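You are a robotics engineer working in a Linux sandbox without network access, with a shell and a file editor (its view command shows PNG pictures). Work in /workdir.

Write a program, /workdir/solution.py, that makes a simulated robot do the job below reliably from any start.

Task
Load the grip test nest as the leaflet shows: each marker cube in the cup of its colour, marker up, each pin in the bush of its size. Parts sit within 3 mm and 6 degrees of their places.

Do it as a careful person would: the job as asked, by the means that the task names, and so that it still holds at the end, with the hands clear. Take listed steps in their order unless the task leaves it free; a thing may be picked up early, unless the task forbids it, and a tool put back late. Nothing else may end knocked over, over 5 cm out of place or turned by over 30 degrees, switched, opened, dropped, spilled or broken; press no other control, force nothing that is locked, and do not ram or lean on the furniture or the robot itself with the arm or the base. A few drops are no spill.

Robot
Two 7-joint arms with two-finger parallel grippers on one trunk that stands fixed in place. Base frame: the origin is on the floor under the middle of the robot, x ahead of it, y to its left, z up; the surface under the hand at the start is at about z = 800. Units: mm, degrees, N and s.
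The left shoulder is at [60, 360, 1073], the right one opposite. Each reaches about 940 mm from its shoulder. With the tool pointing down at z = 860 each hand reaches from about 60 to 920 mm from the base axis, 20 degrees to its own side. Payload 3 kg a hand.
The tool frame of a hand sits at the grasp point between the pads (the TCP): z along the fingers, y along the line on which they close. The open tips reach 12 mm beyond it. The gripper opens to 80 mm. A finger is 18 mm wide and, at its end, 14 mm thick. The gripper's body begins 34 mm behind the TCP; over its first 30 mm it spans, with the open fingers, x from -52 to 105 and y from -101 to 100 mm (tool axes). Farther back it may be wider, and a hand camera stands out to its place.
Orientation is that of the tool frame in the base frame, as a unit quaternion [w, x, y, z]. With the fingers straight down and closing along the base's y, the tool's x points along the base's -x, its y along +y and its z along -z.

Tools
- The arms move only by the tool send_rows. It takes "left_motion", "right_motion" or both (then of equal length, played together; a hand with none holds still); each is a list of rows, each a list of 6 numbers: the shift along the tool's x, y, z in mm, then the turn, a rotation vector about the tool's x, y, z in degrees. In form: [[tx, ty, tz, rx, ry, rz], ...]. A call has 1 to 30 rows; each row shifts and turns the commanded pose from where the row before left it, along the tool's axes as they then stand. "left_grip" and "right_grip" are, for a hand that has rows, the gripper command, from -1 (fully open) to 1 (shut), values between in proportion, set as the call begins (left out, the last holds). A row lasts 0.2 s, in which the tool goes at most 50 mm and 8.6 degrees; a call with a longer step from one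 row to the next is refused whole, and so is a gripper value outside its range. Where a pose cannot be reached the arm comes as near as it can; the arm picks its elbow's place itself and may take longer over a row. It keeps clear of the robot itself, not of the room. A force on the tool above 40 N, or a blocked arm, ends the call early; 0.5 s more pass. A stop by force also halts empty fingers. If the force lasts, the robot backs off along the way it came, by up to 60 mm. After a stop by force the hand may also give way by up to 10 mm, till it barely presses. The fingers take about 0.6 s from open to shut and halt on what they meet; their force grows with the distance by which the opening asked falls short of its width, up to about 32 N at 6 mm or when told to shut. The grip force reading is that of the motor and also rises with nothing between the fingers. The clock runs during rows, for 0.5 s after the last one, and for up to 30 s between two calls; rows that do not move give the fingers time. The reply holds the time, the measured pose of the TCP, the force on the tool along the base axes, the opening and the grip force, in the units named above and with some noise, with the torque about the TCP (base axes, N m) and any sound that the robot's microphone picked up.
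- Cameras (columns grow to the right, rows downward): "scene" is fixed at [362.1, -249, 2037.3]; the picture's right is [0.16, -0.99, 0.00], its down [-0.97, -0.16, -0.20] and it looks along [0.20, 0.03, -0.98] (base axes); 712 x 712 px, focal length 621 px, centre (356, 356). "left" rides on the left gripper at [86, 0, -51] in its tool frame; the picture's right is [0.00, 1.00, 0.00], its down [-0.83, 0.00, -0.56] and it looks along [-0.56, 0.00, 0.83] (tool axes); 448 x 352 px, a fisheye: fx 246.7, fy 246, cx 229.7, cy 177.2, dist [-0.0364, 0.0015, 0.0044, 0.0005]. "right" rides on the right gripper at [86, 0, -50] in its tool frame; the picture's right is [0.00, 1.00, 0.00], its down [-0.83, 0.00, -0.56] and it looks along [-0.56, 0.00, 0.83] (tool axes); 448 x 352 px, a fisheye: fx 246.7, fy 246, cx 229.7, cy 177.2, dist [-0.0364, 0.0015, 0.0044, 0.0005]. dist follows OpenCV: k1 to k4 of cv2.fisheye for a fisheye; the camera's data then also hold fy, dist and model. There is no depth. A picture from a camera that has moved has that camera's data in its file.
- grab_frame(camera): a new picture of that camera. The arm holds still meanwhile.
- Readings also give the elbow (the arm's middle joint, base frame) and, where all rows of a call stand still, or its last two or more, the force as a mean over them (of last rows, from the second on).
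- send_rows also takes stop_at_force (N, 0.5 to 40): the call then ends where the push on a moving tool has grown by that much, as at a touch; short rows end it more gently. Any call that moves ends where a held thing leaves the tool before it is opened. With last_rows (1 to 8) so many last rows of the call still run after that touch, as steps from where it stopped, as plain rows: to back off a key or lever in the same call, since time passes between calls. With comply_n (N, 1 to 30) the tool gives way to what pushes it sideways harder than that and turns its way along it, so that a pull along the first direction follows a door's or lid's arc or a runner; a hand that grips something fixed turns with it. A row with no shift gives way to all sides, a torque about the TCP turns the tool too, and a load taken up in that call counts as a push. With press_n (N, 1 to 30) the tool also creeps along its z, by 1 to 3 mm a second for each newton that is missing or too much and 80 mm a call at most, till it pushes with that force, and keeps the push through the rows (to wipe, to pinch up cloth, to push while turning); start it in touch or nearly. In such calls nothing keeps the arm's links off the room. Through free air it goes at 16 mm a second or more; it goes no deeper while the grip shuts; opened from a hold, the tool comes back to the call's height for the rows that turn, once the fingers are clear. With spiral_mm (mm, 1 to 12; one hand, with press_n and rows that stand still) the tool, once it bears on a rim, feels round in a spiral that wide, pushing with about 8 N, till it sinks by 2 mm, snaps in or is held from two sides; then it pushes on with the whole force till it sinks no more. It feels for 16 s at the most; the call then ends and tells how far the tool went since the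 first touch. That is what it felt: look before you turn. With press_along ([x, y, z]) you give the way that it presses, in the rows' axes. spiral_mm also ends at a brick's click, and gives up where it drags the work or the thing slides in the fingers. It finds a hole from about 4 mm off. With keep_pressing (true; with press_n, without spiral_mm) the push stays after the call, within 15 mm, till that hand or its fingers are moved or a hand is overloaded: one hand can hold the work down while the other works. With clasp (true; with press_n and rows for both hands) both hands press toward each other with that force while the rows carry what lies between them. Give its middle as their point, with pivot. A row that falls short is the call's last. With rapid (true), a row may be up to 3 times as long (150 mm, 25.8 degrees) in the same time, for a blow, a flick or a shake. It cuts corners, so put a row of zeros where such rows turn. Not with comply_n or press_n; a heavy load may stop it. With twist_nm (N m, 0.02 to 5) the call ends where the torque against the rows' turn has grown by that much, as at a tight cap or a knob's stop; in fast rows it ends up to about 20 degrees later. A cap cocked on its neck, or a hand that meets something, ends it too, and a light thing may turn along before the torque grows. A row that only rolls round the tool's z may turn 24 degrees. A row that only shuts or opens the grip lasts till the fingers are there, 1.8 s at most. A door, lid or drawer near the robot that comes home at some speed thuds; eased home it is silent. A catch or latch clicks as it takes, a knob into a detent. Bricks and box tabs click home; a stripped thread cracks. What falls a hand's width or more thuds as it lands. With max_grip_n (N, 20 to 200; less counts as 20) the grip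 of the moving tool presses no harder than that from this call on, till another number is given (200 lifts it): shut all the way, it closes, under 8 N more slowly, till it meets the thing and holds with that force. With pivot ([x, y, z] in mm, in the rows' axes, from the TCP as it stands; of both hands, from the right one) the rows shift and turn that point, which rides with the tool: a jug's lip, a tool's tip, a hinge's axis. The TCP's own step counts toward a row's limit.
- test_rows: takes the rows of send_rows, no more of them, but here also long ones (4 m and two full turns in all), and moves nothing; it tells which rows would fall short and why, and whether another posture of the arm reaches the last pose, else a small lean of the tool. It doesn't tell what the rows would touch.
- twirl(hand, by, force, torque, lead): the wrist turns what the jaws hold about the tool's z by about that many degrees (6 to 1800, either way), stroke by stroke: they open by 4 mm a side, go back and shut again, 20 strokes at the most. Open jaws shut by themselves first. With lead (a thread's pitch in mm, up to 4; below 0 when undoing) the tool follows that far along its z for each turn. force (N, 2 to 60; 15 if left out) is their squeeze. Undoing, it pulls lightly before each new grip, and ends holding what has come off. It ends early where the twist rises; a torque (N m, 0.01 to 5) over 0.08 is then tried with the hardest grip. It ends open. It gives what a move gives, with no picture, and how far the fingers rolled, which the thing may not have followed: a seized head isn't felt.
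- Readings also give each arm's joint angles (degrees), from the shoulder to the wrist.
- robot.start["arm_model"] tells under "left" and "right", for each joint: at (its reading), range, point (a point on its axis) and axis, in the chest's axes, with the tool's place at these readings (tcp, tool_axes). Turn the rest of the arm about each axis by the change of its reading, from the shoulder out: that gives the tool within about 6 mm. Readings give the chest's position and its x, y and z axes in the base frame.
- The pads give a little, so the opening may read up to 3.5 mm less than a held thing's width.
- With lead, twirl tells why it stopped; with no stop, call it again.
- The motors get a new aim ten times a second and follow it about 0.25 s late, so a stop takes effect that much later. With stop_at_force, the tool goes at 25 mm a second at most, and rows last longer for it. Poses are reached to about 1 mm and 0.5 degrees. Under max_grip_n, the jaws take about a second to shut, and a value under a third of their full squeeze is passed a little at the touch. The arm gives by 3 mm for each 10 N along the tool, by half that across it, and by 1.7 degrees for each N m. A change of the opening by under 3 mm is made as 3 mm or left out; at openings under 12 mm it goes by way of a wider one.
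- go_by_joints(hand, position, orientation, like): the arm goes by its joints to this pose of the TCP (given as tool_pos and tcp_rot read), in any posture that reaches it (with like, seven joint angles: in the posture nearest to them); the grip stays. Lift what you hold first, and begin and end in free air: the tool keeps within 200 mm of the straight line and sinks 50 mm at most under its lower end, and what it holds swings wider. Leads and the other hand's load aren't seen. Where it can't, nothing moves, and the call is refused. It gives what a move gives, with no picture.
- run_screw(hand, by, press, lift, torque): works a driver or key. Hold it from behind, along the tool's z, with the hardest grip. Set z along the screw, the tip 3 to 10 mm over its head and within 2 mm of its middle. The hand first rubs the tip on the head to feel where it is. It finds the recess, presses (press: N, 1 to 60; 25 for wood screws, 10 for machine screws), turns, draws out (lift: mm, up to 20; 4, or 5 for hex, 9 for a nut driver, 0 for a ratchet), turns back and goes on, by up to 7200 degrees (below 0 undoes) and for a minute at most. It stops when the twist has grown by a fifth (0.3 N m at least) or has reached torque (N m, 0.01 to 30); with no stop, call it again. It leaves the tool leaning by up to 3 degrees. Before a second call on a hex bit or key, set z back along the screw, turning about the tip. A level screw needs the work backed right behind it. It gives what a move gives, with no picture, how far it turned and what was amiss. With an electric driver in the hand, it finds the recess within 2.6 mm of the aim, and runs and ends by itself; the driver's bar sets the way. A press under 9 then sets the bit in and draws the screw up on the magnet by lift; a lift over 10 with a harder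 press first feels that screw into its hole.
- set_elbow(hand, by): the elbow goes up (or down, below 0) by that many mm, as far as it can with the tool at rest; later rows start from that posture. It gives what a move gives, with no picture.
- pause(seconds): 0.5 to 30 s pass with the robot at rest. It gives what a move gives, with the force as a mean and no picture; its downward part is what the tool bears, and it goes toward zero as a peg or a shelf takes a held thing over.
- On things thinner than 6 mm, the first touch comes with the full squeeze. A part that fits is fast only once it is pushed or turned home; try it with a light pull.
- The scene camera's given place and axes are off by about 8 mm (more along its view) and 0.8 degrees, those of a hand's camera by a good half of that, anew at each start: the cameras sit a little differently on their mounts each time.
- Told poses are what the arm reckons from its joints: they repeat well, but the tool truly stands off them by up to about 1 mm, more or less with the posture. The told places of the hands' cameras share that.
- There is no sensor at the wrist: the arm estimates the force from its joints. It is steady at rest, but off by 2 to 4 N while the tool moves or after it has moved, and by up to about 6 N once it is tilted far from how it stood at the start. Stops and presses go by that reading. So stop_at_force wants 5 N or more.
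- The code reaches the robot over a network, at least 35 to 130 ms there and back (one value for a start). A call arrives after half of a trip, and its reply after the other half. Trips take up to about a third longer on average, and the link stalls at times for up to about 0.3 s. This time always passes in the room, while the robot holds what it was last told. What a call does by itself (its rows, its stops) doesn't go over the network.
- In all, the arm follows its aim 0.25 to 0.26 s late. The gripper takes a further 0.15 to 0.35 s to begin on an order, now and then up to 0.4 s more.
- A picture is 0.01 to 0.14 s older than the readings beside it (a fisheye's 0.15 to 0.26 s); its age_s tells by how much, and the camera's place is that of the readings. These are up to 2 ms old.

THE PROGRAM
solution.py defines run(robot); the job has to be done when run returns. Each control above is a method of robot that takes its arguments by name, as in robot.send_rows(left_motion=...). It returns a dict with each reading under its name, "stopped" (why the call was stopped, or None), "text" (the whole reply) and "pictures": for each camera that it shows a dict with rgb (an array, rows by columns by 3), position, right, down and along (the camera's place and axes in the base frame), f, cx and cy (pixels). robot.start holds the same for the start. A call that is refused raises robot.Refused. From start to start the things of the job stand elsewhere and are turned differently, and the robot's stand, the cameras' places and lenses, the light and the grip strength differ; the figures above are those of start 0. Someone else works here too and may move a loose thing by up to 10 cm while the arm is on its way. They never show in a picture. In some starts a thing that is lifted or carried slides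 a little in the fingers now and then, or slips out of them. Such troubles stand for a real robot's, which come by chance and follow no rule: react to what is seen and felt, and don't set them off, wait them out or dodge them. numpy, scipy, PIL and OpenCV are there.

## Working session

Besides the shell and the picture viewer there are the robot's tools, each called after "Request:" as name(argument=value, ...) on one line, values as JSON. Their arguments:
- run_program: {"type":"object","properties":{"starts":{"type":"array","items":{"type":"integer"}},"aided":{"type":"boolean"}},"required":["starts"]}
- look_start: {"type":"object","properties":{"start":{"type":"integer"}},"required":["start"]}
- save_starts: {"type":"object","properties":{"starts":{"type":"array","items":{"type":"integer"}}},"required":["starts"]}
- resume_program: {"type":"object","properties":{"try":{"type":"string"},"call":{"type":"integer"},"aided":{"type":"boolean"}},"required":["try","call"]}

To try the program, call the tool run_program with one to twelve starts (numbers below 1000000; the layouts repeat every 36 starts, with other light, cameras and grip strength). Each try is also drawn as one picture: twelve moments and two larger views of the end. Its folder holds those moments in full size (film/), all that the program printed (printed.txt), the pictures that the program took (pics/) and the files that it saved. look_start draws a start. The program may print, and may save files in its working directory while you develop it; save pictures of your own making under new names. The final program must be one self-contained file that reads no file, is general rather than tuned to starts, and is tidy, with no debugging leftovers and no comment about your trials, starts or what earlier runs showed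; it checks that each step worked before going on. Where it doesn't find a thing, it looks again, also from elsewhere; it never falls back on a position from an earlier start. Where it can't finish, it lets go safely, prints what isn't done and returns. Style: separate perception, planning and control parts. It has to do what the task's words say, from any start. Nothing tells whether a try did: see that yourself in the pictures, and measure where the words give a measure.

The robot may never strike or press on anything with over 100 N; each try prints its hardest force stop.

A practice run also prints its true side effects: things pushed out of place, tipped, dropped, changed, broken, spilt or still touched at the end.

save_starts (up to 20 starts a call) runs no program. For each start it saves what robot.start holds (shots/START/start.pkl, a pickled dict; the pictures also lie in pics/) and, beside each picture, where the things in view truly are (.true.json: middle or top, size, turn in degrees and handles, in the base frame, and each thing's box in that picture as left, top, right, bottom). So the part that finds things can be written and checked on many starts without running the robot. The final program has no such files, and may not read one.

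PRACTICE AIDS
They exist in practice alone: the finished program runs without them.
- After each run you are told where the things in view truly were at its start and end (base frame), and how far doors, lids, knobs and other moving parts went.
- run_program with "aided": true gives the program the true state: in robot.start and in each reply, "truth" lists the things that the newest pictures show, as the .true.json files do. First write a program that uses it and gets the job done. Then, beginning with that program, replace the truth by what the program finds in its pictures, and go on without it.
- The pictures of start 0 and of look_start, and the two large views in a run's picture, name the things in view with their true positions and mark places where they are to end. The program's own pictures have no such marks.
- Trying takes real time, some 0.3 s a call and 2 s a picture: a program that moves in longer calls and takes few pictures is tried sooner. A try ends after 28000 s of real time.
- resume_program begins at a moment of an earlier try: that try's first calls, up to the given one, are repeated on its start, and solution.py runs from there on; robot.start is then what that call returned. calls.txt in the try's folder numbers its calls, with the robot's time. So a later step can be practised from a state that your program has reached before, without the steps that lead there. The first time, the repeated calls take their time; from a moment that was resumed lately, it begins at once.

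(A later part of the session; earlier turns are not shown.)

Request:
run_program(starts=[131,142,143,144,145,146,147,148,149,150,151,152])

```text
start 131: the program ran to its end; ended at 522 s after 314 calls; force stops 0; side effects: none; picture: runs/034_start131/film.png
truly, at the start (base frame, mm): grip test nest middle [695.0, -364.0, 827.0], turned -99.0 degrees; blue marker cube middle [757.0, -845.0, 819.0], turned -93.0 degrees; green marker cube middle [726.0, -93.0, 827.0], turned -80.0 degrees; orange marker cube middle [791.0, -82.0, 827.0], turned -80.0 degrees; red marker cube middle [715.0, -28.0, 827.0], turned -81.0 degrees; yellow marker cube middle [780.0, -17.0, 827.0], turned -81.0 degrees; copper pin middle [792.0, 149.0, 836.0], turned -106.0 degrees; steel pin middle [804.0, 189.0, 836.0], turned -106.0 degrees; brass pin middle [816.0, 230.0, 836.0], turned -106.0 degrees; chequered calibration board middle [605.0, 185.0, 807.0], turned -86.0 degrees; parts scale tare button middle [564.0, 335.0, 819.0], slid to -0.0 (shut 0.0, open 2.0); blank sheet middle [692.0, -378.0, 800.0], its own corners [[543.0, -273.0, 800.0], [543.0, -483.0, 800.0], [840.0, -483.0, 800.0], [840.0, -273.0, 800.0]], 100% lying open; parts scale middle [650.0, 390.0, 809.0], turned -90.0 degrees; pin block middle [804.0, 189.0, 815.0], turned -106.0 degrees; cube rack middle [759.0, -87.0, 811.0], turned -80.0 degrees
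truly, at the end (base frame, mm): grip test nest middle [694.0, -364.0, 827.0], turned -98.0 degrees; blue marker cube middle [668.0, -360.0, 861.0], turned -53.0 degrees; green marker cube middle [617.0, -291.0, 831.0], turned -82.0 degrees; orange marker cube middle [600.0, -412.0, 831.0], turned -128.0 degrees; red marker cube middle [721.0, -428.0, 845.0], turned -98.0 degrees; yellow marker cube middle [736.0, -308.0, 845.0], turned -68.0 degrees; copper pin middle [803.0, -318.0, 838.0], turned -38.0 degrees; steel pin middle [796.0, -378.0, 838.0], turned 112.0 degrees; brass pin middle [787.0, -438.0, 838.0], turned -159.0 degrees
truly, parts that move: parts scale tare button slides from 0 (shut) to 2 (open) mm: -0 at the start, -0 to -0 on the way, -0 at the end; console power switch turns from -12 (shut) to 12 (open) degrees: 12 at the start, 12 to 12 on the way, 12 at the end; clear button slides from 0 (shut) to 3 (open) mm: -0 at the start, -0 to -0 on the way, -0 at the end; calibrate button slides from 0 (shut) to 3 (open) mm: -0 at the start, -0 to -0 on the way, -0 at the end; scan button slides from 0 (shut) to 3 (open) mm: -0 at the start, -0 to -0 on the way, -0 at the end; red stop button slides from 0 (shut) to 8 (open) mm: 0 at the start, 0 to 0 on the way, 0 at the end; camera dial turns from -45 (shut) to 45 (open) degrees: -45 at the start, -45 to -45 on the way, -45 at the end
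yellow: it slipped out of the fingers
steel: stopped in row 8 (left hand): the force on the tool changed by as much as was asked; the commanded pose now lies on the row's line, as far along as the tool got
All parts are in the nest.

start 142: the program ran to its end; ended at 383 s after 213 calls; force stops 0; side effects: none; picture: runs/034_start142/film.png
truly, at the start (base frame, mm): grip test nest middle [587.0, -438.0, 827.0], turned -112.0 degrees; blue marker cube middle [707.0, -895.0, 819.0], turned -93.0 degrees; green marker cube middle [680.0, -147.0, 827.0], turned -69.0 degrees; orange marker cube middle [742.0, -123.0, 827.0], turned -69.0 degrees; red marker cube middle [657.0, -85.0, 827.0], turned -70.0 degrees; yellow marker cube middle [719.0, -62.0, 827.0], turned -70.0 degrees; copper pin middle [680.0, 123.0, 836.0], turned -79.0 degrees; steel pin middle [672.0, 165.0, 836.0], turned -79.0 degrees; brass pin middle [664.0, 206.0, 836.0], turned -79.0 degrees; chequered calibration board middle [555.0, 135.0, 807.0], turned -86.0 degrees; parts scale tare button middle [514.0, 285.0, 819.0], slid to -0.0 (shut 0.0, open 2.0); pin block middle [672.0, 165.0, 815.0], turned -79.0 degrees; blank sheet middle [642.0, -428.0, 800.0], its own corners [[494.0, -323.0, 800.0], [494.0, -533.0, 800.0], [790.0, -533.0, 800.0], [790.0, -323.0, 800.0]], 100% lying open
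truly, at the end (base frame, mm): grip test nest middle [588.0, -440.0, 827.0], turned -111.0 degrees; blue marker cube middle [563.0, -430.0, 861.0], turned -67.0 degrees; green marker cube middle [529.0, -352.0, 831.0], turned -97.0 degrees; orange marker cube middle [485.0, -465.0, 831.0], turned -142.0 degrees; red marker cube middle [598.0, -510.0, 845.0], turned -112.0 degrees; yellow marker cube middle [643.0, -396.0, 845.0], turned -82.0 degrees; copper pin middle [705.0, -421.0, 838.0], turned -142.0 degrees; steel pin middle [683.0, -477.0, 838.0], turned -127.0 degrees; brass pin middle [661.0, -533.0, 838.0], turned -142.0 degrees
truly, parts that move: parts scale tare button slides from 0 (shut) to 2 (open) mm: -0 at the start, -0 to -0 on the way, -0 at the end; console power switch turns from -12 (shut) to 12 (open) degrees: 12 at the start, 12 to 12 on the way, 12 at the end; clear button slides from 0 (shut) to 3 (open) mm: -0 at the start, -0 to -0 on the way, -0 at the end; calibrate button slides from 0 (shut) to 3 (open) mm: -0 at the start, -0 to -0 on the way, -0 at the end; scan button slides from 0 (shut) to 3 (open) mm: -0 at the start, -0 to -0 on the way, -0 at the end; red stop button slides from 0 (shut) to 8 (open) mm: 0 at the start, 0 to 0 on the way, 0 at the end; camera dial turns from -45 (shut) to 45 (open) degrees: -45 at the start, -45 to -45 on the way, -45 at the end
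All parts are in the nest.

start 143: the program ran to its end; ended at 471 s after 262 calls; force stops 0; side effects: none; picture: runs/034_start143/film.png
truly, at the start (base frame, mm): grip test nest middle [699.0, -295.0, 827.0], turned -118.0 degrees; blue marker cube middle [807.0, -795.0, 819.0], turned -93.0 degrees; green marker cube middle [671.0, 0.0, 827.0], turned -98.0 degrees; orange marker cube middle [736.0, -9.0, 827.0], turned -98.0 degrees; red marker cube middle [680.0, 65.0, 827.0], turned -99.0 degrees; yellow marker cube middle [745.0, 56.0, 827.0], turned -99.0 degrees; copper pin middle [860.0, 233.0, 836.0], turned -63.0 degrees; steel pin middle [841.0, 270.0, 836.0], turned -63.0 degrees; brass pin middle [822.0, 308.0, 836.0], turned -63.0 degrees; chequered calibration board middle [655.0, 235.0, 807.0], turned -86.0 degrees; parts scale tare button middle [614.0, 385.0, 819.0], slid to -0.0 (shut 0.0, open 2.0); blank sheet middle [742.0, -328.0, 800.0], its own corners [[594.0, -223.0, 800.0], [594.0, -433.0, 800.0], [890.0, -433.0, 800.0], [890.0, -223.0, 800.0]], 100% lying open; cube rack middle [703.0, -4.0, 811.0], turned -98.0 degrees
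truly, at the end (base frame, mm): grip test nest middle [699.0, -295.0, 827.0], turned -118.0 degrees; blue marker cube middle [675.0, -282.0, 861.0], turned -73.0 degrees; green marker cube middle [652.0, -200.0, 831.0], turned -103.0 degrees; orange marker cube middle [594.0, -308.0, 831.0], turned -148.0 degrees; red marker cube middle [702.0, -365.0, 845.0], turned -118.0 degrees; yellow marker cube middle [759.0, -257.0, 845.0], turned -88.0 degrees; copper pin middle [818.0, -290.0, 838.0], turned -72.0 degrees; steel pin middle [789.0, -343.0, 838.0], turned -133.0 degrees; brass pin middle [761.0, -396.0, 838.0], turned -149.0 degrees
truly, parts that move: parts scale tare button slides from 0 (shut) to 2 (open) mm: -0 at the start, -0 to -0 on the way, -0 at the end; console power switch turns from -12 (shut) to 12 (open) degrees: 12 at the start, 12 to 12 on the way, 12 at the end; clear button slides from 0 (shut) to 3 (open) mm: -0 at the start, -0 to -0 on the way, -0 at the end; scan button slides from 0 (shut) to 3 (open) mm: -0 at the start, -0 to -0 on the way, -0 at the end; calibrate button slides from 0 (shut) to 3 (open) mm: -0 at the start, -0 to -0 on the way, -0 at the end; red stop button slides from 0 (shut) to 8 (open) mm: 0 at the start, 0 to 0 on the way, 0 at the end; camera dial turns from -45 (shut) to 45 (open) degrees: -45 at the start, -45 to -45 on the way, -45 at the end
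All parts are in the nest.

start 144: the program ran to its end; ended at 468 s after 258 calls; force stops 0; side effects: none; picture: runs/034_start144/film.png
truly, at the start (base frame, mm): grip test nest middle [617.0, -294.0, 827.0], turned -102.0 degrees; blue marker cube middle [707.0, -745.0, 819.0], turned -93.0 degrees; green marker cube middle [480.0, 24.0, 827.0], turned -88.0 degrees; orange marker cube middle [546.0, 27.0, 827.0], turned -88.0 degrees; red marker cube middle [478.0, 90.0, 827.0], turned -89.0 degrees; yellow marker cube middle [544.0, 93.0, 827.0], turned -89.0 degrees; copper pin middle [779.0, 248.0, 836.0], turned -118.0 degrees; steel pin middle [799.0, 286.0, 836.0], turned -118.0 degrees; brass pin middle [818.0, 323.0, 836.0], turned -118.0 degrees; chequered calibration board middle [555.0, 285.0, 807.0], turned -86.0 degrees; cube rack middle [513.0, 26.0, 811.0], turned -88.0 degrees; blank sheet middle [642.0, -278.0, 800.0], its own corners [[493.0, -173.0, 800.0], [493.0, -383.0, 800.0], [790.0, -383.0, 800.0], [790.0, -173.0, 800.0]], 100% lying open; parts scale tare button middle [514.0, 435.0, 819.0], slid to -0.0 (shut 0.0, open 2.0); pin block middle [799.0, 286.0, 815.0], turned -118.0 degrees; drop area sheet middle [637.0, -551.0, 800.0], its own corners [[488.0, -446.0, 800.0], [488.0, -656.0, 800.0], [785.0, -656.0, 800.0], [785.0, -446.0, 800.0]], 100% lying open; parts scale middle [600.0, 490.0, 809.0], turned -90.0 degrees
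truly, at the end (base frame, mm): grip test nest middle [618.0, -293.0, 827.0], turned -102.0 degrees; blue marker cube middle [593.0, -288.0, 861.0], turned -57.0 degrees; green marker cube middle [546.0, -215.0, 831.0], turned -87.0 degrees; orange marker cube middle [520.0, -334.0, 831.0], turned -132.0 degrees; red marker cube middle [640.0, -360.0, 845.0], turned -102.0 degrees; yellow marker cube middle [666.0, -241.0, 845.0], turned -72.0 degrees; copper pin middle [731.0, -256.0, 838.0], turned 155.0 degrees; steel pin middle [718.0, -315.0, 838.0], turned -131.0 degrees; brass pin middle [705.0, -374.0, 838.0], turned -178.0 degrees; parts scale tare button middle [514.0, 435.0, 819.0], slid to -0.0 (shut 0.0, open 2.0); parts scale middle [600.0, 490.0, 809.0], turned -90.0 degrees
truly, parts that move: parts scale tare button slides from 0 (shut) to 2 (open) mm: -0 at the start, -0 to -0 on the way, -0 at the end; console power switch turns from -12 (shut) to 12 (open) degrees: 12 at the start, 12 to 12 on the way, 12 at the end; scan button slides from 0 (shut) to 3 (open) mm: -0 at the start, -0 to -0 on the way, -0 at the end; calibrate button slides from 0 (shut) to 3 (open) mm: -0 at the start, -0 to -0 on the way, -0 at the end; clear button slides from 0 (shut) to 3 (open) mm: -0 at the start, -0 to -0 on the way, -0 at the end; red stop button slides from 0 (shut) to 8 (open) mm: 0 at the start, 0 to 0 on the way, 0 at the end; camera dial turns from -45 (shut) to 45 (open) degrees: -45 at the start, -45 to -45 on the way, -45 at the end; clamp wheel turns from 0 (shut) to 360 (open) degrees: 350 at the start, 350 to 350 on the way, 350 at the end
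All parts are in the nest.

start 145: the program ran to its end; ended at 561 s after 320 calls; force stops 0; side effects: none; picture: runs/034_start145/film.png
truly, at the start (base frame, mm): grip test nest middle [709.0, -395.0, 827.0], turned -106.0 degrees; blue marker cube middle [757.0, -845.0, 819.0], turned -93.0 degrees; green marker cube middle [650.0, -46.0, 827.0], turned -96.0 degrees; orange marker cube middle [715.0, -52.0, 827.0], turned -96.0 degrees; red marker cube middle [656.0, 20.0, 827.0], turned -97.0 degrees; yellow marker cube middle [722.0, 13.0, 827.0], turned -97.0 degrees; copper pin middle [765.0, 120.0, 836.0], turned -54.0 degrees; steel pin middle [741.0, 154.0, 836.0], turned -54.0 degrees; brass pin middle [716.0, 188.0, 836.0], turned -54.0 degrees; chequered calibration board middle [605.0, 185.0, 807.0], turned -86.0 degrees; blank sheet middle [692.0, -378.0, 800.0], its own corners [[543.0, -273.0, 800.0], [543.0, -483.0, 800.0], [840.0, -483.0, 800.0], [840.0, -273.0, 800.0]], 100% lying open; parts scale tare button middle [564.0, 335.0, 819.0], slid to -0.0 (shut 0.0, open 2.0); cube rack middle [682.0, -49.0, 811.0], turned -96.0 degrees; pin block middle [741.0, 154.0, 815.0], turned -54.0 degrees; parts scale middle [650.0, 390.0, 809.0], turned -90.0 degrees
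truly, at the end (base frame, mm): grip test nest middle [712.0, -398.0, 827.0], turned -106.0 degrees; blue marker cube middle [687.0, -391.0, 861.0], turned -61.0 degrees; green marker cube middle [645.0, -316.0, 831.0], turned -90.0 degrees; orange marker cube middle [612.0, -433.0, 831.0], turned -135.0 degrees; red marker cube middle [730.0, -466.0, 845.0], turned -106.0 degrees; yellow marker cube middle [763.0, -349.0, 845.0], turned -76.0 degrees; copper pin middle [827.0, -368.0, 838.0], turned -30.0 degrees; steel pin middle [811.0, -426.0, 838.0], turned 119.0 degrees; brass pin middle [794.0, -484.0, 838.0], turned -77.0 degrees
truly, parts that move: parts scale tare button slides from 0 (shut) to 2 (open) mm: -0 at the start, -0 to -0 on the way, -0 at the end; console power switch turns from -12 (shut) to 12 (open) degrees: 12 at the start, 12 to 12 on the way, 12 at the end; clear button slides from 0 (shut) to 3 (open) mm: -0 at the start, -0 to -0 on the way, -0 at the end; red stop button slides from 0 (shut) to 8 (open) mm: 0 at the start, 0 to 0 on the way, 0 at the end; scan button slides from 0 (shut) to 3 (open) mm: -0 at the start, -0 to -0 on the way, -0 at the end; calibrate button slides from 0 (shut) to 3 (open) mm: -0 at the start, -0 to -0 on the way, -0 at the end; clamp wheel turns from 0 (shut) to 360 (open) degrees: 350 at the start, 350 to 350 on the way, 350 at the end
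yellow: it slipped out of the fingers
red: it slipped out of the fingers
red: it slipped out of the fingers
steel: it did not come to rest at the height of its place
All parts are in the nest.

start 146: the program ran to its end; ended at 591 s after 314 calls; force stops 0; side effects: none; picture: runs/034_start146/film.png
truly, at the start (base frame, mm): grip test nest middle [718.0, -291.0, 827.0], turned -81.0 degrees; blue marker cube middle [807.0, -745.0, 819.0], turned -93.0 degrees; green marker cube middle [588.0, 18.0, 827.0], turned -68.0 degrees; orange marker cube middle [649.0, 43.0, 827.0], turned -68.0 degrees; red marker cube middle [563.0, 79.0, 827.0], turned -69.0 degrees; yellow marker cube middle [624.0, 104.0, 827.0], turned -69.0 degrees; copper pin middle [799.0, 250.0, 836.0], turned -82.0 degrees; steel pin middle [793.0, 292.0, 836.0], turned -82.0 degrees; brass pin middle [787.0, 333.0, 836.0], turned -82.0 degrees; blank sheet middle [742.0, -278.0, 800.0], its own corners [[593.0, -173.0, 800.0], [593.0, -383.0, 800.0], [890.0, -383.0, 800.0], [890.0, -173.0, 800.0]], 100% lying open; cube rack middle [619.0, 31.0, 811.0], turned -68.0 degrees; drop area sheet middle [737.0, -551.0, 800.0], its own corners [[588.0, -446.0, 800.0], [588.0, -656.0, 800.0], [885.0, -656.0, 800.0], [885.0, -446.0, 800.0]], 100% lying open; parts scale middle [700.0, 490.0, 809.0], turned -90.0 degrees
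truly, at the end (base frame, mm): grip test nest middle [719.0, -289.0, 827.0], turned -80.0 degrees; blue marker cube middle [693.0, -293.0, 861.0], turned -35.0 degrees; green marker cube middle [623.0, -244.0, 831.0], turned -65.0 degrees; orange marker cube middle [643.0, -363.0, 831.0], turned -110.0 degrees; red marker cube middle [763.0, -343.0, 845.0], turned -80.0 degrees; yellow marker cube middle [743.0, -222.0, 845.0], turned -50.0 degrees; copper pin middle [809.0, -212.0, 838.0], turned -95.0 degrees; steel pin middle [820.0, -272.0, 838.0], turned -135.0 degrees; brass pin middle [830.0, -331.0, 838.0], turned -141.0 degrees
truly, parts that move: console power switch turns from -12 (shut) to 12 (open) degrees: 12 at the start, 12 to 12 on the way, 12 at the end; clear button slides from 0 (shut) to 3 (open) mm: -0 at the start, -0 to -0 on the way, -0 at the end; parts scale tare button slides from 0 (shut) to 2 (open) mm: -0 at the start, -0 to -0 on the way, -0 at the end; scan button slides from 0 (shut) to 3 (open) mm: -0 at the start, -0 to -0 on the way, -0 at the end; calibrate button slides from 0 (shut) to 3 (open) mm: -0 at the start, -0 to -0 on the way, -0 at the end; red stop button slides from 0 (shut) to 8 (open) mm: 0 at the start, 0 to 0 on the way, 0 at the end; camera dial turns from -45 (shut) to 45 (open) degrees: -45 at the start, -45 to -45 on the way, -45 at the end
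steel: stopped in row 17 (left hand): the force on the tool changed by as much as was asked; the commanded pose now lies on the row's line, as far along as the tool got
steel: it slipped out of the fingers
All parts are in the nest.

start 147: the program ran to its end; ended at 483 s after 267 calls; force stops 0; side effects: none; picture: runs/034_start147/film.png
truly, at the start (base frame, mm): grip test nest middle [650.0, -341.0, 827.0], turned -61.0 degrees; blue marker cube middle [757.0, -795.0, 819.0], turned -93.0 degrees; green marker cube middle [602.0, 13.0, 827.0], turned -112.0 degrees; orange marker cube middle [663.0, -12.0, 827.0], turned -112.0 degrees; red marker cube middle [627.0, 74.0, 827.0], turned -113.0 degrees; yellow marker cube middle [688.0, 49.0, 827.0], turned -113.0 degrees; copper pin middle [753.0, 198.0, 836.0], turned -89.0 degrees; steel pin middle [753.0, 240.0, 836.0], turned -89.0 degrees; brass pin middle [752.0, 282.0, 836.0], turned -89.0 degrees; chequered calibration board middle [605.0, 235.0, 807.0], turned -86.0 degrees; pin block middle [753.0, 240.0, 815.0], turned -89.0 degrees; blank sheet middle [692.0, -328.0, 800.0], its own corners [[543.0, -223.0, 800.0], [543.0, -433.0, 800.0], [840.0, -433.0, 800.0], [840.0, -223.0, 800.0]], 100% lying open; cube rack middle [633.0, 0.0, 811.0], turned -112.0 degrees; parts scale tare button middle [564.0, 385.0, 819.0], slid to -0.0 (shut 0.0, open 2.0); red stop button middle [935.0, 145.0, 870.0], slid to 0.0 (shut 0.0, open 8.0); scan button middle [928.0, 90.0, 852.0], slid to -0.0 (shut 0.0, open 3.0)
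truly, at the end (base frame, mm): grip test nest middle [650.0, -343.0, 827.0], turned -60.0 degrees; blue marker cube middle [627.0, -357.0, 861.0], turned -15.0 degrees; green marker cube middle [544.0, -333.0, 831.0], turned -45.0 degrees; orange marker cube middle [604.0, -439.0, 831.0], turned -90.0 degrees; red marker cube middle [711.0, -379.0, 845.0], turned -60.0 degrees; yellow marker cube middle [650.0, -273.0, 845.0], turned -30.0 degrees; copper pin middle [709.0, -240.0, 838.0], turned 133.0 degrees; steel pin middle [739.0, -292.0, 838.0], turned -150.0 degrees; brass pin middle [768.0, -345.0, 838.0], turned -166.0 degrees
truly, parts that move: parts scale tare button slides from 0 (shut) to 2 (open) mm: -0 at the start, -0 to -0 on the way, -0 at the end; red stop button slides from 0 (shut) to 8 (open) mm: 0 at the start, 0 to 0 on the way, 0 at the end; scan button slides from 0 (shut) to 3 (open) mm: -0 at the start, -0 to -0 on the way, -0 at the end; console power switch turns from -12 (shut) to 12 (open) degrees: 12 at the start, 12 to 12 on the way, 12 at the end; calibrate button slides from 0 (shut) to 3 (open) mm: -0 at the start, -0 to -0 on the way, -0 at the end; clear button slides from 0 (shut) to 3 (open) mm: -0 at the start, -0 to -0 on the way, -0 at the end
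All parts are in the nest.

start 148: the program ran to its end; ended at 540 s after 299 calls; force stops 0; side effects: none; picture: runs/034_start148/film.png
truly, at the start (base frame, mm): grip test nest middle [672.0, -239.0, 827.0], turned -107.0 degrees; blue marker cube middle [757.0, -745.0, 819.0], turned -93.0 degrees; green marker cube middle [547.0, 50.0, 827.0], turned -107.0 degrees; orange marker cube middle [610.0, 30.0, 827.0], turned -107.0 degrees; red marker cube middle [567.0, 113.0, 827.0], turned -108.0 degrees; yellow marker cube middle [630.0, 93.0, 827.0], turned -108.0 degrees; copper pin middle [800.0, 222.0, 836.0], turned -117.0 degrees; steel pin middle [820.0, 259.0, 836.0], turned -117.0 degrees; brass pin middle [839.0, 296.0, 836.0], turned -117.0 degrees; blank sheet middle [692.0, -278.0, 800.0], its own corners [[543.0, -173.0, 800.0], [543.0, -383.0, 800.0], [840.0, -383.0, 800.0], [840.0, -173.0, 800.0]], 100% lying open; parts scale tare button middle [564.0, 435.0, 819.0], slid to -0.0 (shut 0.0, open 2.0); cube rack middle [578.0, 40.0, 811.0], turned -107.0 degrees; parts scale middle [650.0, 490.0, 809.0], turned -90.0 degrees
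truly, at the end (base frame, mm): grip test nest middle [672.0, -237.0, 827.0], turned -106.0 degrees; blue marker cube middle [648.0, -230.0, 861.0], turned -61.0 degrees; green marker cube middle [605.0, -155.0, 831.0], turned -92.0 degrees; orange marker cube middle [572.0, -272.0, 831.0], turned -136.0 degrees; red marker cube middle [689.0, -306.0, 845.0], turned -106.0 degrees; yellow marker cube middle [722.0, -188.0, 845.0], turned -76.0 degrees; copper pin middle [787.0, -208.0, 838.0], turned 164.0 degrees; steel pin middle [770.0, -266.0, 838.0], turned 164.0 degrees; brass pin middle [753.0, -324.0, 838.0], turned 164.0 degrees
truly, parts that move: parts scale tare button slides from 0 (shut) to 2 (open) mm: -0 at the start, -0 to -0 on the way, -0 at the end; clamp wheel turns from 0 (shut) to 360 (open) degrees: 350 at the start, 350 to 350 on the way, 350 at the end; console power switch turns from -12 (shut) to 12 (open) degrees: 12 at the start, 12 to 12 on the way, 12 at the end; clear button slides from 0 (shut) to 3 (open) mm: -0 at the start, -0 to -0 on the way, -0 at the end; calibrate button slides from 0 (shut) to 3 (open) mm: -0 at the start, -0 to -0 on the way, -0 at the end; red stop button slides from 0 (shut) to 8 (open) mm: 0 at the start, 0 to 0 on the way, 0 at the end; scan button slides from 0 (shut) to 3 (open) mm: -0 at the start, -0 to -0 on the way, -0 at the end; camera dial turns from -45 (shut) to 45 (open) degrees: -45 at the start, -45 to -45 on the way, -45 at the end
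All parts are in the nest.

start 149: the program ran to its end; ended at 522 s after 278 calls; force stops 0; side effects: none; picture: runs/034_start149/film.png
truly, at the start (base frame, mm): grip test nest middle [667.0, -202.0, 827.0], turned -82.0 degrees; blue marker cube middle [757.0, -695.0, 819.0], turned -93.0 degrees; green marker cube middle [729.0, 84.0, 827.0], turned -85.0 degrees; orange marker cube middle [794.0, 89.0, 827.0], turned -85.0 degrees; red marker cube middle [723.0, 149.0, 827.0], turned -86.0 degrees; yellow marker cube middle [789.0, 155.0, 827.0], turned -86.0 degrees; copper pin middle [737.0, 288.0, 836.0], turned -115.0 degrees; steel pin middle [755.0, 326.0, 836.0], turned -115.0 degrees; brass pin middle [773.0, 364.0, 836.0], turned -115.0 degrees; chequered calibration board middle [605.0, 335.0, 807.0], turned -86.0 degrees; pin block middle [755.0, 326.0, 815.0], turned -115.0 degrees; parts scale tare button middle [564.0, 485.0, 819.0], slid to -0.0 (shut 0.0, open 2.0); blank sheet middle [692.0, -228.0, 800.0], its own corners [[544.0, -123.0, 800.0], [544.0, -333.0, 800.0], [840.0, -333.0, 800.0], [840.0, -123.0, 800.0]], 100% lying open; parts scale middle [650.0, 540.0, 809.0], turned -90.0 degrees; cube rack middle [761.0, 86.0, 811.0], turned -85.0 degrees; red stop button middle [935.0, 245.0, 870.0], slid to 0.0 (shut 0.0, open 8.0)
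truly, at the end (base frame, mm): grip test nest middle [666.0, -204.0, 827.0], turned -83.0 degrees; blue marker cube middle [641.0, -208.0, 861.0], turned -38.0 degrees; green marker cube middle [573.0, -155.0, 831.0], turned -68.0 degrees; orange marker cube middle [588.0, -276.0, 831.0], turned -113.0 degrees; red marker cube middle [709.0, -260.0, 845.0], turned -83.0 degrees; yellow marker cube middle [694.0, -139.0, 845.0], turned -52.0 degrees; copper pin middle [760.0, -132.0, 838.0], turned 173.0 degrees; steel pin middle [768.0, -190.0, 838.0], turned 157.0 degrees; brass pin middle [775.0, -251.0, 838.0], turned 173.0 degrees; parts scale tare button middle [564.0, 485.0, 819.0], slid to -0.0 (shut 0.0, open 2.0)
truly, parts that move: parts scale tare button slides from 0 (shut) to 2 (open) mm: -0 at the start, -0 to -0 on the way, -0 at the end; red stop button slides from 0 (shut) to 8 (open) mm: 0 at the start, 0 to 0 on the way, 0 at the end; console power switch turns from -12 (shut) to 12 (open) degrees: 12 at the start, 12 to 12 on the way, 12 at the end; calibrate button slides from 0 (shut) to 3 (open) mm: -0 at the start, -0 to -0 on the way, -0 at the end; clear button slides from 0 (shut) to 3 (open) mm: -0 at the start, -0 to -0 on the way, -0 at the end; scan button slides from 0 (shut) to 3 (open) mm: -0 at the start, -0 to -0 on the way, -0 at the end; camera dial turns from -45 (shut) to 45 (open) degrees: -45 at the start, -45 to -45 on the way, -45 at the end
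All parts are in the nest.

start 150: the program ran to its end; ended at 620 s after 335 calls; force stops 0; side effects: none; picture: runs/034_start150/film.png
truly, at the start (base frame, mm): grip test nest middle [653.0, -266.0, 827.0], turned -70.0 degrees; blue marker cube middle [757.0, -745.0, 819.0], turned -93.0 degrees; green marker cube middle [697.0, 47.0, 827.0], turned -73.0 degrees; orange marker cube middle [760.0, 66.0, 827.0], turned -73.0 degrees; red marker cube middle [678.0, 110.0, 827.0], turned -74.0 degrees; yellow marker cube middle [741.0, 129.0, 827.0], turned -74.0 degrees; copper pin middle [792.0, 228.0, 836.0], turned -92.0 degrees; steel pin middle [793.0, 270.0, 836.0], turned -92.0 degrees; brass pin middle [795.0, 312.0, 836.0], turned -92.0 degrees; chequered calibration board middle [605.0, 285.0, 807.0], turned -86.0 degrees; parts scale tare button middle [564.0, 435.0, 819.0], slid to -0.0 (shut 0.0, open 2.0); blank sheet middle [692.0, -278.0, 800.0], its own corners [[543.0, -173.0, 800.0], [543.0, -383.0, 800.0], [840.0, -383.0, 800.0], [840.0, -173.0, 800.0]], 100% lying open; parts scale middle [650.0, 490.0, 809.0], turned -90.0 degrees; pin block middle [793.0, 270.0, 815.0], turned -92.0 degrees; cube rack middle [729.0, 56.0, 811.0], turned -73.0 degrees; sponge middle [840.0, 500.0, 816.0]
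truly, at the end (base frame, mm): grip test nest middle [653.0, -266.0, 827.0], turned -69.0 degrees; blue marker cube middle [629.0, -275.0, 861.0], turned -24.0 degrees; green marker cube middle [550.0, -239.0, 831.0], turned -55.0 degrees; orange marker cube middle [593.0, -353.0, 831.0], turned -99.0 degrees; red marker cube middle [706.0, -310.0, 845.0], turned -69.0 degrees; yellow marker cube middle [665.0, -197.0, 845.0], turned -39.0 degrees; copper pin middle [727.0, -174.0, 838.0], turned -70.0 degrees; steel pin middle [749.0, -230.0, 838.0], turned -100.0 degrees; brass pin middle [770.0, -286.0, 838.0], turned -161.0 degrees; parts scale tare button middle [564.0, 435.0, 819.0], slid to -0.0 (shut 0.0, open 2.0)
truly, parts that move: parts scale tare button slides from 0 (shut) to 2 (open) mm: -0 at the start, -0 to -0 on the way, -0 at the end; clamp wheel turns from 0 (shut) to 360 (open) degrees: 350 at the start, 350 to 350 on the way, 350 at the end; console power switch turns from -12 (shut) to 12 (open) degrees: 12 at the start, 12 to 12 on the way, 12 at the end; clear button slides from 0 (shut) to 3 (open) mm: -0 at the start, -0 to -0 on the way, -0 at the end; scan button slides from 0 (shut) to 3 (open) mm: -0 at the start, -0 to -0 on the way, -0 at the end; red stop button slides from 0 (shut) to 8 (open) mm: 0 at the start, 0 to 0 on the way, 0 at the end; calibrate button slides from 0 (shut) to 3 (open) mm: -0 at the start, -0 to -0 on the way, -0 at the end; camera dial turns from -45 (shut) to 45 (open) degrees: -45 at the start, -45 to -45 on the way, -45 at the end
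yellow: it slipped out of the fingers
All parts are in the nest.

start 151: the program ran to its end; ended at 456 s after 258 calls; force stops 0; side effects: none; picture: runs/034_start151/film.png
truly, at the start (base frame, mm): grip test nest middle [710.0, -293.0, 827.0], turned -100.0 degrees; blue marker cube middle [757.0, -745.0, 819.0], turned -93.0 degrees; green marker cube middle [647.0, 46.0, 827.0], turned -98.0 degrees; orange marker cube middle [712.0, 36.0, 827.0], turned -98.0 degrees; red marker cube middle [657.0, 111.0, 827.0], turned -99.0 degrees; yellow marker cube middle [722.0, 101.0, 827.0], turned -99.0 degrees; copper pin middle [710.0, 253.0, 836.0], turned -120.0 degrees; steel pin middle [731.0, 289.0, 836.0], turned -120.0 degrees; brass pin middle [752.0, 326.0, 836.0], turned -120.0 degrees; chequered calibration board middle [605.0, 285.0, 807.0], turned -86.0 degrees; blank sheet middle [692.0, -278.0, 800.0], its own corners [[543.0, -173.0, 800.0], [543.0, -383.0, 800.0], [840.0, -383.0, 800.0], [840.0, -173.0, 800.0]], 100% lying open; parts scale tare button middle [564.0, 435.0, 819.0], slid to -0.0 (shut 0.0, open 2.0); pin block middle [731.0, 289.0, 815.0], turned -120.0 degrees; parts scale middle [650.0, 490.0, 809.0], turned -90.0 degrees; cube rack middle [680.0, 41.0, 811.0], turned -98.0 degrees
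truly, at the end (base frame, mm): grip test nest middle [709.0, -292.0, 827.0], turned -99.0 degrees; blue marker cube middle [684.0, -288.0, 861.0], turned -54.0 degrees; green marker cube middle [633.0, -219.0, 831.0], turned -84.0 degrees; orange marker cube middle [613.0, -339.0, 831.0], turned -129.0 degrees; red marker cube middle [734.0, -358.0, 845.0], turned -99.0 degrees; yellow marker cube middle [753.0, -238.0, 845.0], turned -69.0 degrees; copper pin middle [819.0, -249.0, 838.0], turned -73.0 degrees; steel pin middle [810.0, -309.0, 838.0], turned 96.0 degrees; brass pin middle [801.0, -368.0, 838.0], turned 156.0 degrees; parts scale tare button middle [564.0, 435.0, 819.0], slid to -0.0 (shut 0.0, open 2.0)
truly, parts that move: parts scale tare button slides from 0 (shut) to 2 (open) mm: -0 at the start, -0 to -0 on the way, -0 at the end; console power switch turns from -12 (shut) to 12 (open) degrees: 12 at the start, 12 to 12 on the way, 12 at the end; clear button slides from 0 (shut) to 3 (open) mm: -0 at the start, -0 to -0 on the way, -0 at the end; scan button slides from 0 (shut) to 3 (open) mm: -0 at the start, -0 to -0 on the way, -0 at the end; calibrate button slides from 0 (shut) to 3 (open) mm: -0 at the start, -0 to -0 on the way, -0 at the end; red stop button slides from 0 (shut) to 8 (open) mm: 0 at the start, 0 to 0 on the way, 0 at the end; camera dial turns from -45 (shut) to 45 (open) degrees: -45 at the start, -45 to -45 on the way, -45 at the end
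steel: it slipped out of the fingers
All parts are in the nest.

start 152: the program ran to its end; ended at 520 s after 276 calls; force stops 0; side effects: none; picture: runs/034_start152/film.png
truly, at the start (base frame, mm): grip test nest middle [715.0, -213.0, 827.0], turned -92.0 degrees; blue marker cube middle [757.0, -695.0, 819.0], turned -93.0 degrees; green marker cube middle [679.0, 113.0, 827.0], turned -108.0 degrees; orange marker cube middle [742.0, 93.0, 827.0], turned -108.0 degrees; red marker cube middle [699.0, 176.0, 827.0], turned -109.0 degrees; yellow marker cube middle [762.0, 156.0, 827.0], turned -109.0 degrees; copper pin middle [853.0, 328.0, 836.0], turned -83.0 degrees; steel pin middle [848.0, 370.0, 836.0], turned -83.0 degrees; brass pin middle [843.0, 411.0, 836.0], turned -83.0 degrees; parts scale tare button middle [564.0, 485.0, 819.0], slid to -0.0 (shut 0.0, open 2.0); chequered calibration board middle [605.0, 335.0, 807.0], turned -86.0 degrees; parts scale middle [650.0, 540.0, 809.0], turned -90.0 degrees; blank sheet middle [692.0, -228.0, 800.0], its own corners [[543.0, -123.0, 800.0], [543.0, -333.0, 800.0], [840.0, -333.0, 800.0], [840.0, -123.0, 800.0]], 100% lying open; pin block middle [848.0, 370.0, 815.0], turned -83.0 degrees; sponge middle [840.0, 550.0, 816.0]; cube rack middle [710.0, 103.0, 811.0], turned -108.0 degrees
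truly, at the end (base frame, mm): grip test nest middle [715.0, -212.0, 827.0], turned -92.0 degrees; blue marker cube middle [690.0, -211.0, 861.0], turned -47.0 degrees; green marker cube middle [630.0, -148.0, 831.0], turned -77.0 degrees; orange marker cube middle [627.0, -270.0, 831.0], turned -122.0 degrees; red marker cube middle [748.0, -273.0, 845.0], turned -92.0 degrees; yellow marker cube middle [752.0, -152.0, 845.0], turned -61.0 degrees; copper pin middle [819.0, -155.0, 838.0], turned -121.0 degrees; steel pin middle [817.0, -215.0, 838.0], turned -136.0 degrees; brass pin middle [815.0, -276.0, 838.0], turned -166.0 degrees; parts scale tare button middle [564.0, 485.0, 819.0], slid to -0.0 (shut 0.0, open 2.0)
truly, parts that move: parts scale tare button slides from 0 (shut) to 2 (open) mm: -0 at the start, -0 to -0 on the way, -0 at the end; console power switch turns from -12 (shut) to 12 (open) degrees: 12 at the start, 12 to 12 on the way, 12 at the end; clear button slides from 0 (shut) to 3 (open) mm: -0 at the start, -0 to -0 on the way, -0 at the end; scan button slides from 0 (shut) to 3 (open) mm: -0 at the start, -0 to -0 on the way, -0 at the end; red stop button slides from 0 (shut) to 8 (open) mm: 0 at the start, 0 to 0 on the way, 0 at the end; calibrate button slides from 0 (shut) to 3 (open) mm: -0 at the start, -0 to -0 on the way, -0 at the end; camera dial turns from -45 (shut) to 45 (open) degrees: -45 at the start, -45 to -45 on the way, -45 at the end
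All parts are in the nest.
```

```bash
cd /workdir/dev; timeout 100 python summary.py 034 | cut -c1-220
```

```text
034_start131 maxF 10 press 1 spirals 0 nest [] | scene d {'nest': [-0.0, 0.0, 1.0], 'rack': [-0.0, -0.0, 0.0], 'pin b': [-0.0, -1.0, -0.0]}
034_start142 maxF 11 press 2 spirals 0 nest ['#149 [0.2 3.3 0.1]', '#210 [-2.1 -2.1  0.1]'] | scene d {'nest': [1.0, -1.0, 1.0], 'rack': [-0.0, 0.0, 0.0], 'pin b': [-0.0, 0.0, 0.0]}
034_start143 maxF 4 press 0 spirals 0 nest [] | scene d {'nest': [0.0, -0.0, 0.0], 'rack': [0.0, -0.0, -0.0], 'pin b': [1.0, 3.0, 0.0]}
034_start144 maxF 5 press 0 spirals 0 nest [] | scene d {'nest': [1.0, 1.0, 0.0], 'rack': [-0.0, -0.0, 0.0], 'pin b': [1.0, 1.0, 0.0]}
034_start145 maxF 12 press 4 spirals 0 nest ['#210 [ 3.3 -3.2 -0.4]', '#279 [-1.5  3.   0.4]'] | scene d {'nest': [3.0, -2.0, -0.0], 'rack': [-0.0, -0.0, 0.0], 'pin b': [-0.0, -1.0, 0.0]}
       held yellow [-1.26 0.38 25.34] d [-1.45 0.38 10.84 -1.83 -0.01 0.18] m0.93 n92 0.9s
034_start146 maxF 9 press 1 spirals 0 nest [] | scene d {'nest': [1.0, 2.0, 0.0], 'rack': [0.0, 0.0, 0.0], 'pin b': [-0.0, -1.0, 0.0]}
       held steel [ 1.71 -0.18 37.77] d [ 2.44 -0.18 24.68 0.55 0. -0. ] m0.89 n50 0.6s
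034_start147 maxF 11 press 1 spirals 0 nest [] | scene d {'nest': [-1.0, -2.0, 1.0], 'rack': [-0.0, -0.0, 0.0], 'pin b': [0.0, 0.0, 0.0]}
034_start148 maxF 4 press 0 spirals 0 nest [] | scene d {'nest': [-1.0, 1.0, 1.0], 'pin b': [1.0, 1.0, 0.0]}
034_start149 maxF 10 press 2 spirals 0 nest [] | scene d {'nest': [-1.0, -2.0, -0.0], 'rack': [-0.0, -0.0, 0.0], 'pin b': [-0.0, -1.0, -0.0]}
034_start150 maxF 5 press 0 spirals 0 nest [] | scene d {'nest': [-1.0, -0.0, 0.0], 'rack': [0.0, -0.0, 0.0], 'pin b': [-2.0, -2.0, 0.0]}
034_start151 maxF 5 press 0 spirals 0 nest [] | scene d {'nest': [-1.0, 0.0, 1.0], 'rack': [-0.0, -0.0, 0.0], 'pin b': [-0.0, 0.0, 0.0]}
034_start152 maxF 5 press 0 spirals 0 nest [] | scene d {'nest': [-1.0, 1.0, 0.0], 'rack': [0.0, -0.0, 0.0], 'pin b': [1.0, 1.0, 0.0]}
```

```bash
cd /workdir; cat dev/drops2.py; cat dev/drops.py; cat dev/tumble.py; grep -E "SETBACK|stopped" -B6 -A6 runs/034_start131/log.txt | grep -A8 -B8 "force on the tool" | cut -c1-200 | head -50
```

```text
# ---- drops at awkward places (practice only) ----
_travel = Arm.travel
_state = {}
def _spot(rng, w, part, hand):
    u = rng.uniform
    kinds = ['nest'] * 3 + ['nestside'] * 2 + ['rack', 'rackside'] if hand == 'right' else ['rack', 'rackside', 'block', 'console']
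    k = kinds[rng.integers(len(kinds))]
    if k == 'nest': p = transform(w.nest.pose, [*[(0, 55), (-30, 72), (30, 72), (-70, -25), (70, -25), (0, -90)][rng.integers(6)], 0])
    if k == 'nestside': p = transform(w.nest.pose, [rng.choice([-125, 125]), u(-100, 130), 0])
    if k == 'rack': p = transform(w.rack.pose, [u(-90, 90), u(-60, 60), 0])
    if k == 'rackside': p = transform(w.rack.pose, [u(-100, 100), rng.choice([-100, 100]), 0])
    if k == 'block': p = transform(w.block.pose, [u(-60, 60), rng.choice([-50, 50]), 0])
    if k == 'console': p = transform(w.bench.pose, [u(-820, -600), -55, 0])
    return k, p
def _faulty(self, goal, world, opening=None, onward=()):
    if 'rng' not in _state: _state['rng'] = np.random.default_rng(int(self.robot.start['pictures']['scene']['rgb'][::7, ::7].sum()) + _SEED)
    rng = _state['rng']; part = self.part
    if part and _state.get(part.name, 0) < 1 and part.holder is None and rng.random() < _P.get(part.name, 0.25):
        k, p = _spot(rng, world, part, self.hand)
        aim = pose(p * (1, 1, 0) + 870 * Z - rot(self.tool) @ pos(self.grip), rot(self.tool))
        try: _travel(self, aim, world)
        except (Slip, Blocked): raise
        except Setback: return _travel(self, goal, world, opening, onward)
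        _state[part.name] = _state.get(part.name, 0) + 1
        self.part = None; w = part.width(self.grip)
        self.send([[0, 0, 0, 0, 3, 0], [0, 0, 0, 0, -3, 0]] * 2, opening=w + 8); _log('INJECT drop', part.name, k, pos(self.tool))
        self.part = part
        return self.send(STILL * 6, opening=0.0)
    if part and part.name not in _state and rng.random() < 0.5 and part.name in MARKERS: _state[part.name] = 1
    return _travel(self, goal, world, opening, onward)
Arm.travel = _faulty
_SEED = 6
_P = {'copper': 0.7, 'steel': 0.7, 'brass': 0.7, 'blue': 0.0, 'green': 0.4, 'orange': 0.5}
_call = _Rec.__getattr__
def _capped(s, name):
    if len(s.calls) > 750: raise RuntimeError('too long')
    return _call(s, name)
_Rec.__getattr__ = _capped

# ---- injected drops (practice only) ----
_send = Arm.send
_state = {}
def _faulty(self, rows, opening=None, **options):
    if 'rng' not in _state: _state['rng'] = np.random.default_rng(int(self.robot.start['pictures']['scene']['rgb'][::7, ::7].sum()) + _SEED)
    rng = _state['rng']
    if self.part and len(rows) > 12 and not options and opening is None:
        n = _state[self.part.name] = _state.get(self.part.name, 0) + 1
        if rng.random() < (0.85, 0.25, 0.0)[min(n - 1, 2)]:
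            k = int(rng.integers(8 if self.part.name == 'blue' else 2, len(rows) - 3))
            _send(self, rows[:k]); part = self.part; self.part = None
            _send(self, rows[k:k + 4], opening=part.width + 8); _log('INJECT drop', part.name, pos(self.tool))
            _send(self, STILL * 2); self.part = part
            return _send(self, STILL * 6, opening=0.0)
    return _send(self, rows, opening, **options)
Arm.send = _faulty
_SEED = 0

# ---- cubes dropped so that they tumble (practice only) ----
_travel = Arm.travel
_state = {}
def _faulty(self, goal, world, opening=None, onward=()):
    if 'rng' not in _state: _state['rng'] = np.random.default_rng(int(self.robot.start['pictures']['scene']['rgb'][::7, ::7].sum()) + _SEED)
    rng = _state['rng']; part = self.part
    if part and part.name in MARKERS and part.name not in _state:
        for _ in range(200):
            a, b = pos(self.tool), pos(world.nest.pose); c = a + (b - a) * rng.random() + rng.normal(0, 90, 3); c[2] = 820
            R = tool_rotation(rng.uniform(0, 360), rng.uniform(50, 80))
            aim = pose(c * (1, 1, 0) + rng.uniform(880, 930) * Z, R)
            if world.solids(part).distance(c[None])[0] > 55 and world.inland(c[None])[0] > 130 and strain(self.hand, aim[None], gripper(60), world.obstacles(part), 20.0)[0] < 3: break
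        try: _travel(self, aim, world)
        except (Slip, Blocked): raise
        except Setback: return _travel(self, goal, world, opening, onward)
        _state[part.name] = 1
        self.part = None; w = part.width(self.grip)
        self.send([[0, 0, 0, 0, 3, 0], [0, 0, 0, 0, -3, 0]] * 2, opening=w + 12); _log('INJECT drop', part.name, pos(self.tool))
        self.part = part
        return self.send(STILL * 6, opening=0.0)
    return _travel(self, goal, world, opening, onward)
Arm.travel = _faulty
_SEED = 3
_call = _Rec.__getattr__
def _capped(s, name):
    if len(s.calls) > 1300: raise RuntimeError('too long')
    return _call(s, name)
_Rec.__getattr__ = _capped
#65 pic right
   held blue [ 7.16  0.13 10.86] d [ 0.25 -0.03 -0.34  0.25 -0.81 -0.12] m0.82 n27 0.6s
   sight nest 1 [ 693.67 -364.22  801.03] y-98.2 t0.2 m0.85 n206 d [ 0.03 -0.15  0.64 -0.03  0.02  0.05] 0.1s
#66 97s r 3 [669.2, -359.3, 893.3] [ 36.8 -27.    0.1] w 37.4 F [0.7, -1.2, 1.0] q [ 116  -41 -122  126  -46   17  -13]   
#67 98s r 3 [669.1, -359.2, 892.3] [ 36.8 -27.    0.1] w 37.4 F [0.7, -1.4, 0.8] q [ 116  -41 -122  126  -46   17  -13]   
#68 100s r 3 [668.6, -359.8, 890.1] [ 36.8 -27.    0.1] w 37.4 F [0.3, -0.8, 0.9] q [ 117  -41 -122  126  -46   17  -13]   
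#69 102s r 13 [669.3, -359.6, 874.9] [ 36.7 -27.    0.2] w 37.4 F [0.5, -0.7, 1.2] q [ 119  -42 -126  125  -48   15  -12] ['stop_at_force'] stopped in row 11 (right hand): the force on the tool change
#70 104s r 4 [669.1, -359.6, 874.7] [ 36.8 -27.    0.1] w 50.3 F [0.3, -0.9, -0.1] q [ 119  -42 -126  125  -48   15  -12] ['right_grip']  
#71 106s r 7 [668.8, -359.8, 939.3] [ 36.7 -27.    0.2] w 50.3 F [0.8, -1.2, -2.2] q [ 109  -39 -113  126  -42   22  -15]   
#72 pic right
   sight nest 1 [ 693.7  -364.3   800.65] y-98.2 t0.2 m0.84 n220 d [ 0.03 -0.08 -0.38  0.09 -0.1  -0.01] 0.1s
   sight blue 1 [ 667.72 -360.42  862.11] y-53.0 t0.4 m0.86 n69 d [-0.6   0.11  0.53 -0.14 -0.15  0.19] 0.1s
   marker blue same 0.94594395 0.94594395
--
   marker yellow same 1.1244555 1.1244555
--
   sight pin block 1 [802.71 191.35 800.  ] y-106.1 t0.0 m0.93 n188 d [ 0.98  0.37  0.04 -0.    0.   -0.28] 0.1s
--
#119 pic right
   held yellow [ 0.31  0.34 10.26] d [ 0.25  0.06 -0.05 -0.1   0.26 -0.01] m0.92 n91 0.6s
   sight nest 1 [ 693.34 -363.94  799.67] y-98.0 t0.1 m0.90 n162 d [0.19 0.07 0.01 0.05 0.06 0.03] 0.1s
#120 178s r 3 [736.3, -309.0, 874.4] [-68.8   0.1  -0.3] w 37.4 F [-0.1, -0.5, 1.4] q [ 38  44 -40  95  34  53  54]   
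#121 179s r 3 [737.1, -309.5, 872.9] [-68.8   0.1  -0.3] w 37.4 F [-0.6, 0.3, 1.7] q [ 38  44 -40  95  34  53  53]   
#122 180s r 3 [737.1, -308.6, 871.4] [-68.8   0.1  -0.3] w 37.4 F [-0.8, -1.0, 1.0] q [ 38  44 -40  95  34  53  54]   
#123 183s r 14 [737.3, -308.5, 855.3] [-68.8   0.1  -0.3] w 37.4 F [-0.4, -0.5, 1.6] q [ 38  46 -40  95  36  52  53] ['stop_at_force'] stopped in row 12 (right hand): the force on the tool change 
#124 185s r 4 [737.3, -308.5, 855.3] [-68.8   0.1  -0.3] w 49.6 F [-0.7, -0.4, 0.9] q [ 38  46 -40  95  36  52  53] ['right_grip']  
#125 186s r 7 [736.7, -308.7, 920.1] [-68.8   0.1  -0.3] w 49.6 F [-0.3, -1.5, 0.0] q [ 40  40 -43  95  32  57  55]   
#126 pic right
   sight nest 1 [ 692.97 -364.11  799.3 ] y-98.1 t0.1 m0.88 n240 d [-0.37 -0.17 -0.37  0.05  0.09 -0.12] 0.1s
   sight yellow 1 [ 735.51 -308.08  845.34] y-68.0 t1.2 m0.82 n72 d [-1.33  0.68  1.12 -0.31  0.98  0.13] 0.1s
   marker yellow same 1.0188879 1.0188879
--
   held red [ 0.31  0.38 11.51] d [ 0.51  0.38  0.01  0.2  -0.31 -0.27] m0.94 n91 0.5s
   sight nest 1 [ 692.79 -363.98  799.88] y-98.1 t0.2 m0.94 n220 d [-0.18  0.13  0.58 -0.    0.01  0.02] 0.1s
#140 213s r 14 [720.1, -428.3, 877.1] [81.7  0.5 -0.5] w 37.4 F [-0.8, 0.1, 0.2] q [  30   43  -42   99   34   53 -108] ['stop_at_force']  
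#141 pic right
   held red [ 0.66  0.36 11.44] d [ 0.35 -0.02 -0.08  0.07  0.48  0.  ] m0.91 n88 0.5s
   sight nest 1 [ 692.87 -364.05  799.89] y-98.1 t0.1 m0.91 n155 d [ 0.08 -0.07  0.01  0.06 -0.05 -0.02] 0.1s
#142 217s r 16 [720.4, -428.9, 856.7] [81.7  0.5 -0.5] w 37.4 F [-0.3, -0.8, 2.3] q [  30   45  -42   98   36   52 -109] ['stop_at_force'] stopped in row 13 (right hand): the force on the tool change 
#143 218s r 4 [720.4, -428.9, 856.6] [81.7  0.5 -0.5] w 50.7 F [-0.6, -0.6, 1.5] q [  30   45  -42   98   36   52 -109] ['right_grip']  
#144 220s r 7 [720.5, -428.7, 921.5] [81.7  0.5 -0.5] w 50.7 F [-1.2, -0.1, -0.6] q [  32   39  -44   98   31   57 -106]   
#145 pic right
   sight nest 1 [ 692.56 -364.05  799.78] y-98.1 t0.2 m0.91 n198 d [-0.31  0.   -0.11  0.01  0.04  0.  ] 0.1s
   sight red 1 [ 719.87 -428.72  845.25] y-97.8 t0.5 m0.84 n73 d [ 0.66  0.81  0.64  0.24 -0.56  0.33] 0.1s
   marker red same 1.0902547 1.0902547
--
#159 245s r 16 [618.0, -290.2, 866.7] [97.   0.2 -0. ] w 37.1 F [-0.6, 0.0, 2.4] q [  45   26  -38  124   25   38 -107] ['stop_at_force']  
#160 pic right
   held green [ 0.03  0.45 13.67] d [ 0.49  0.04 -0.17 -0.13  0.41 -0.17] m0.91 n88 0.8s
   sight nest 1 [ 693.87 -363.27  799.83] y-98.1 t0.3 m0.79 n47 d [ 0.    0.06 -0.2  -0.05 -0.19  0.  ] 0.1s
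```

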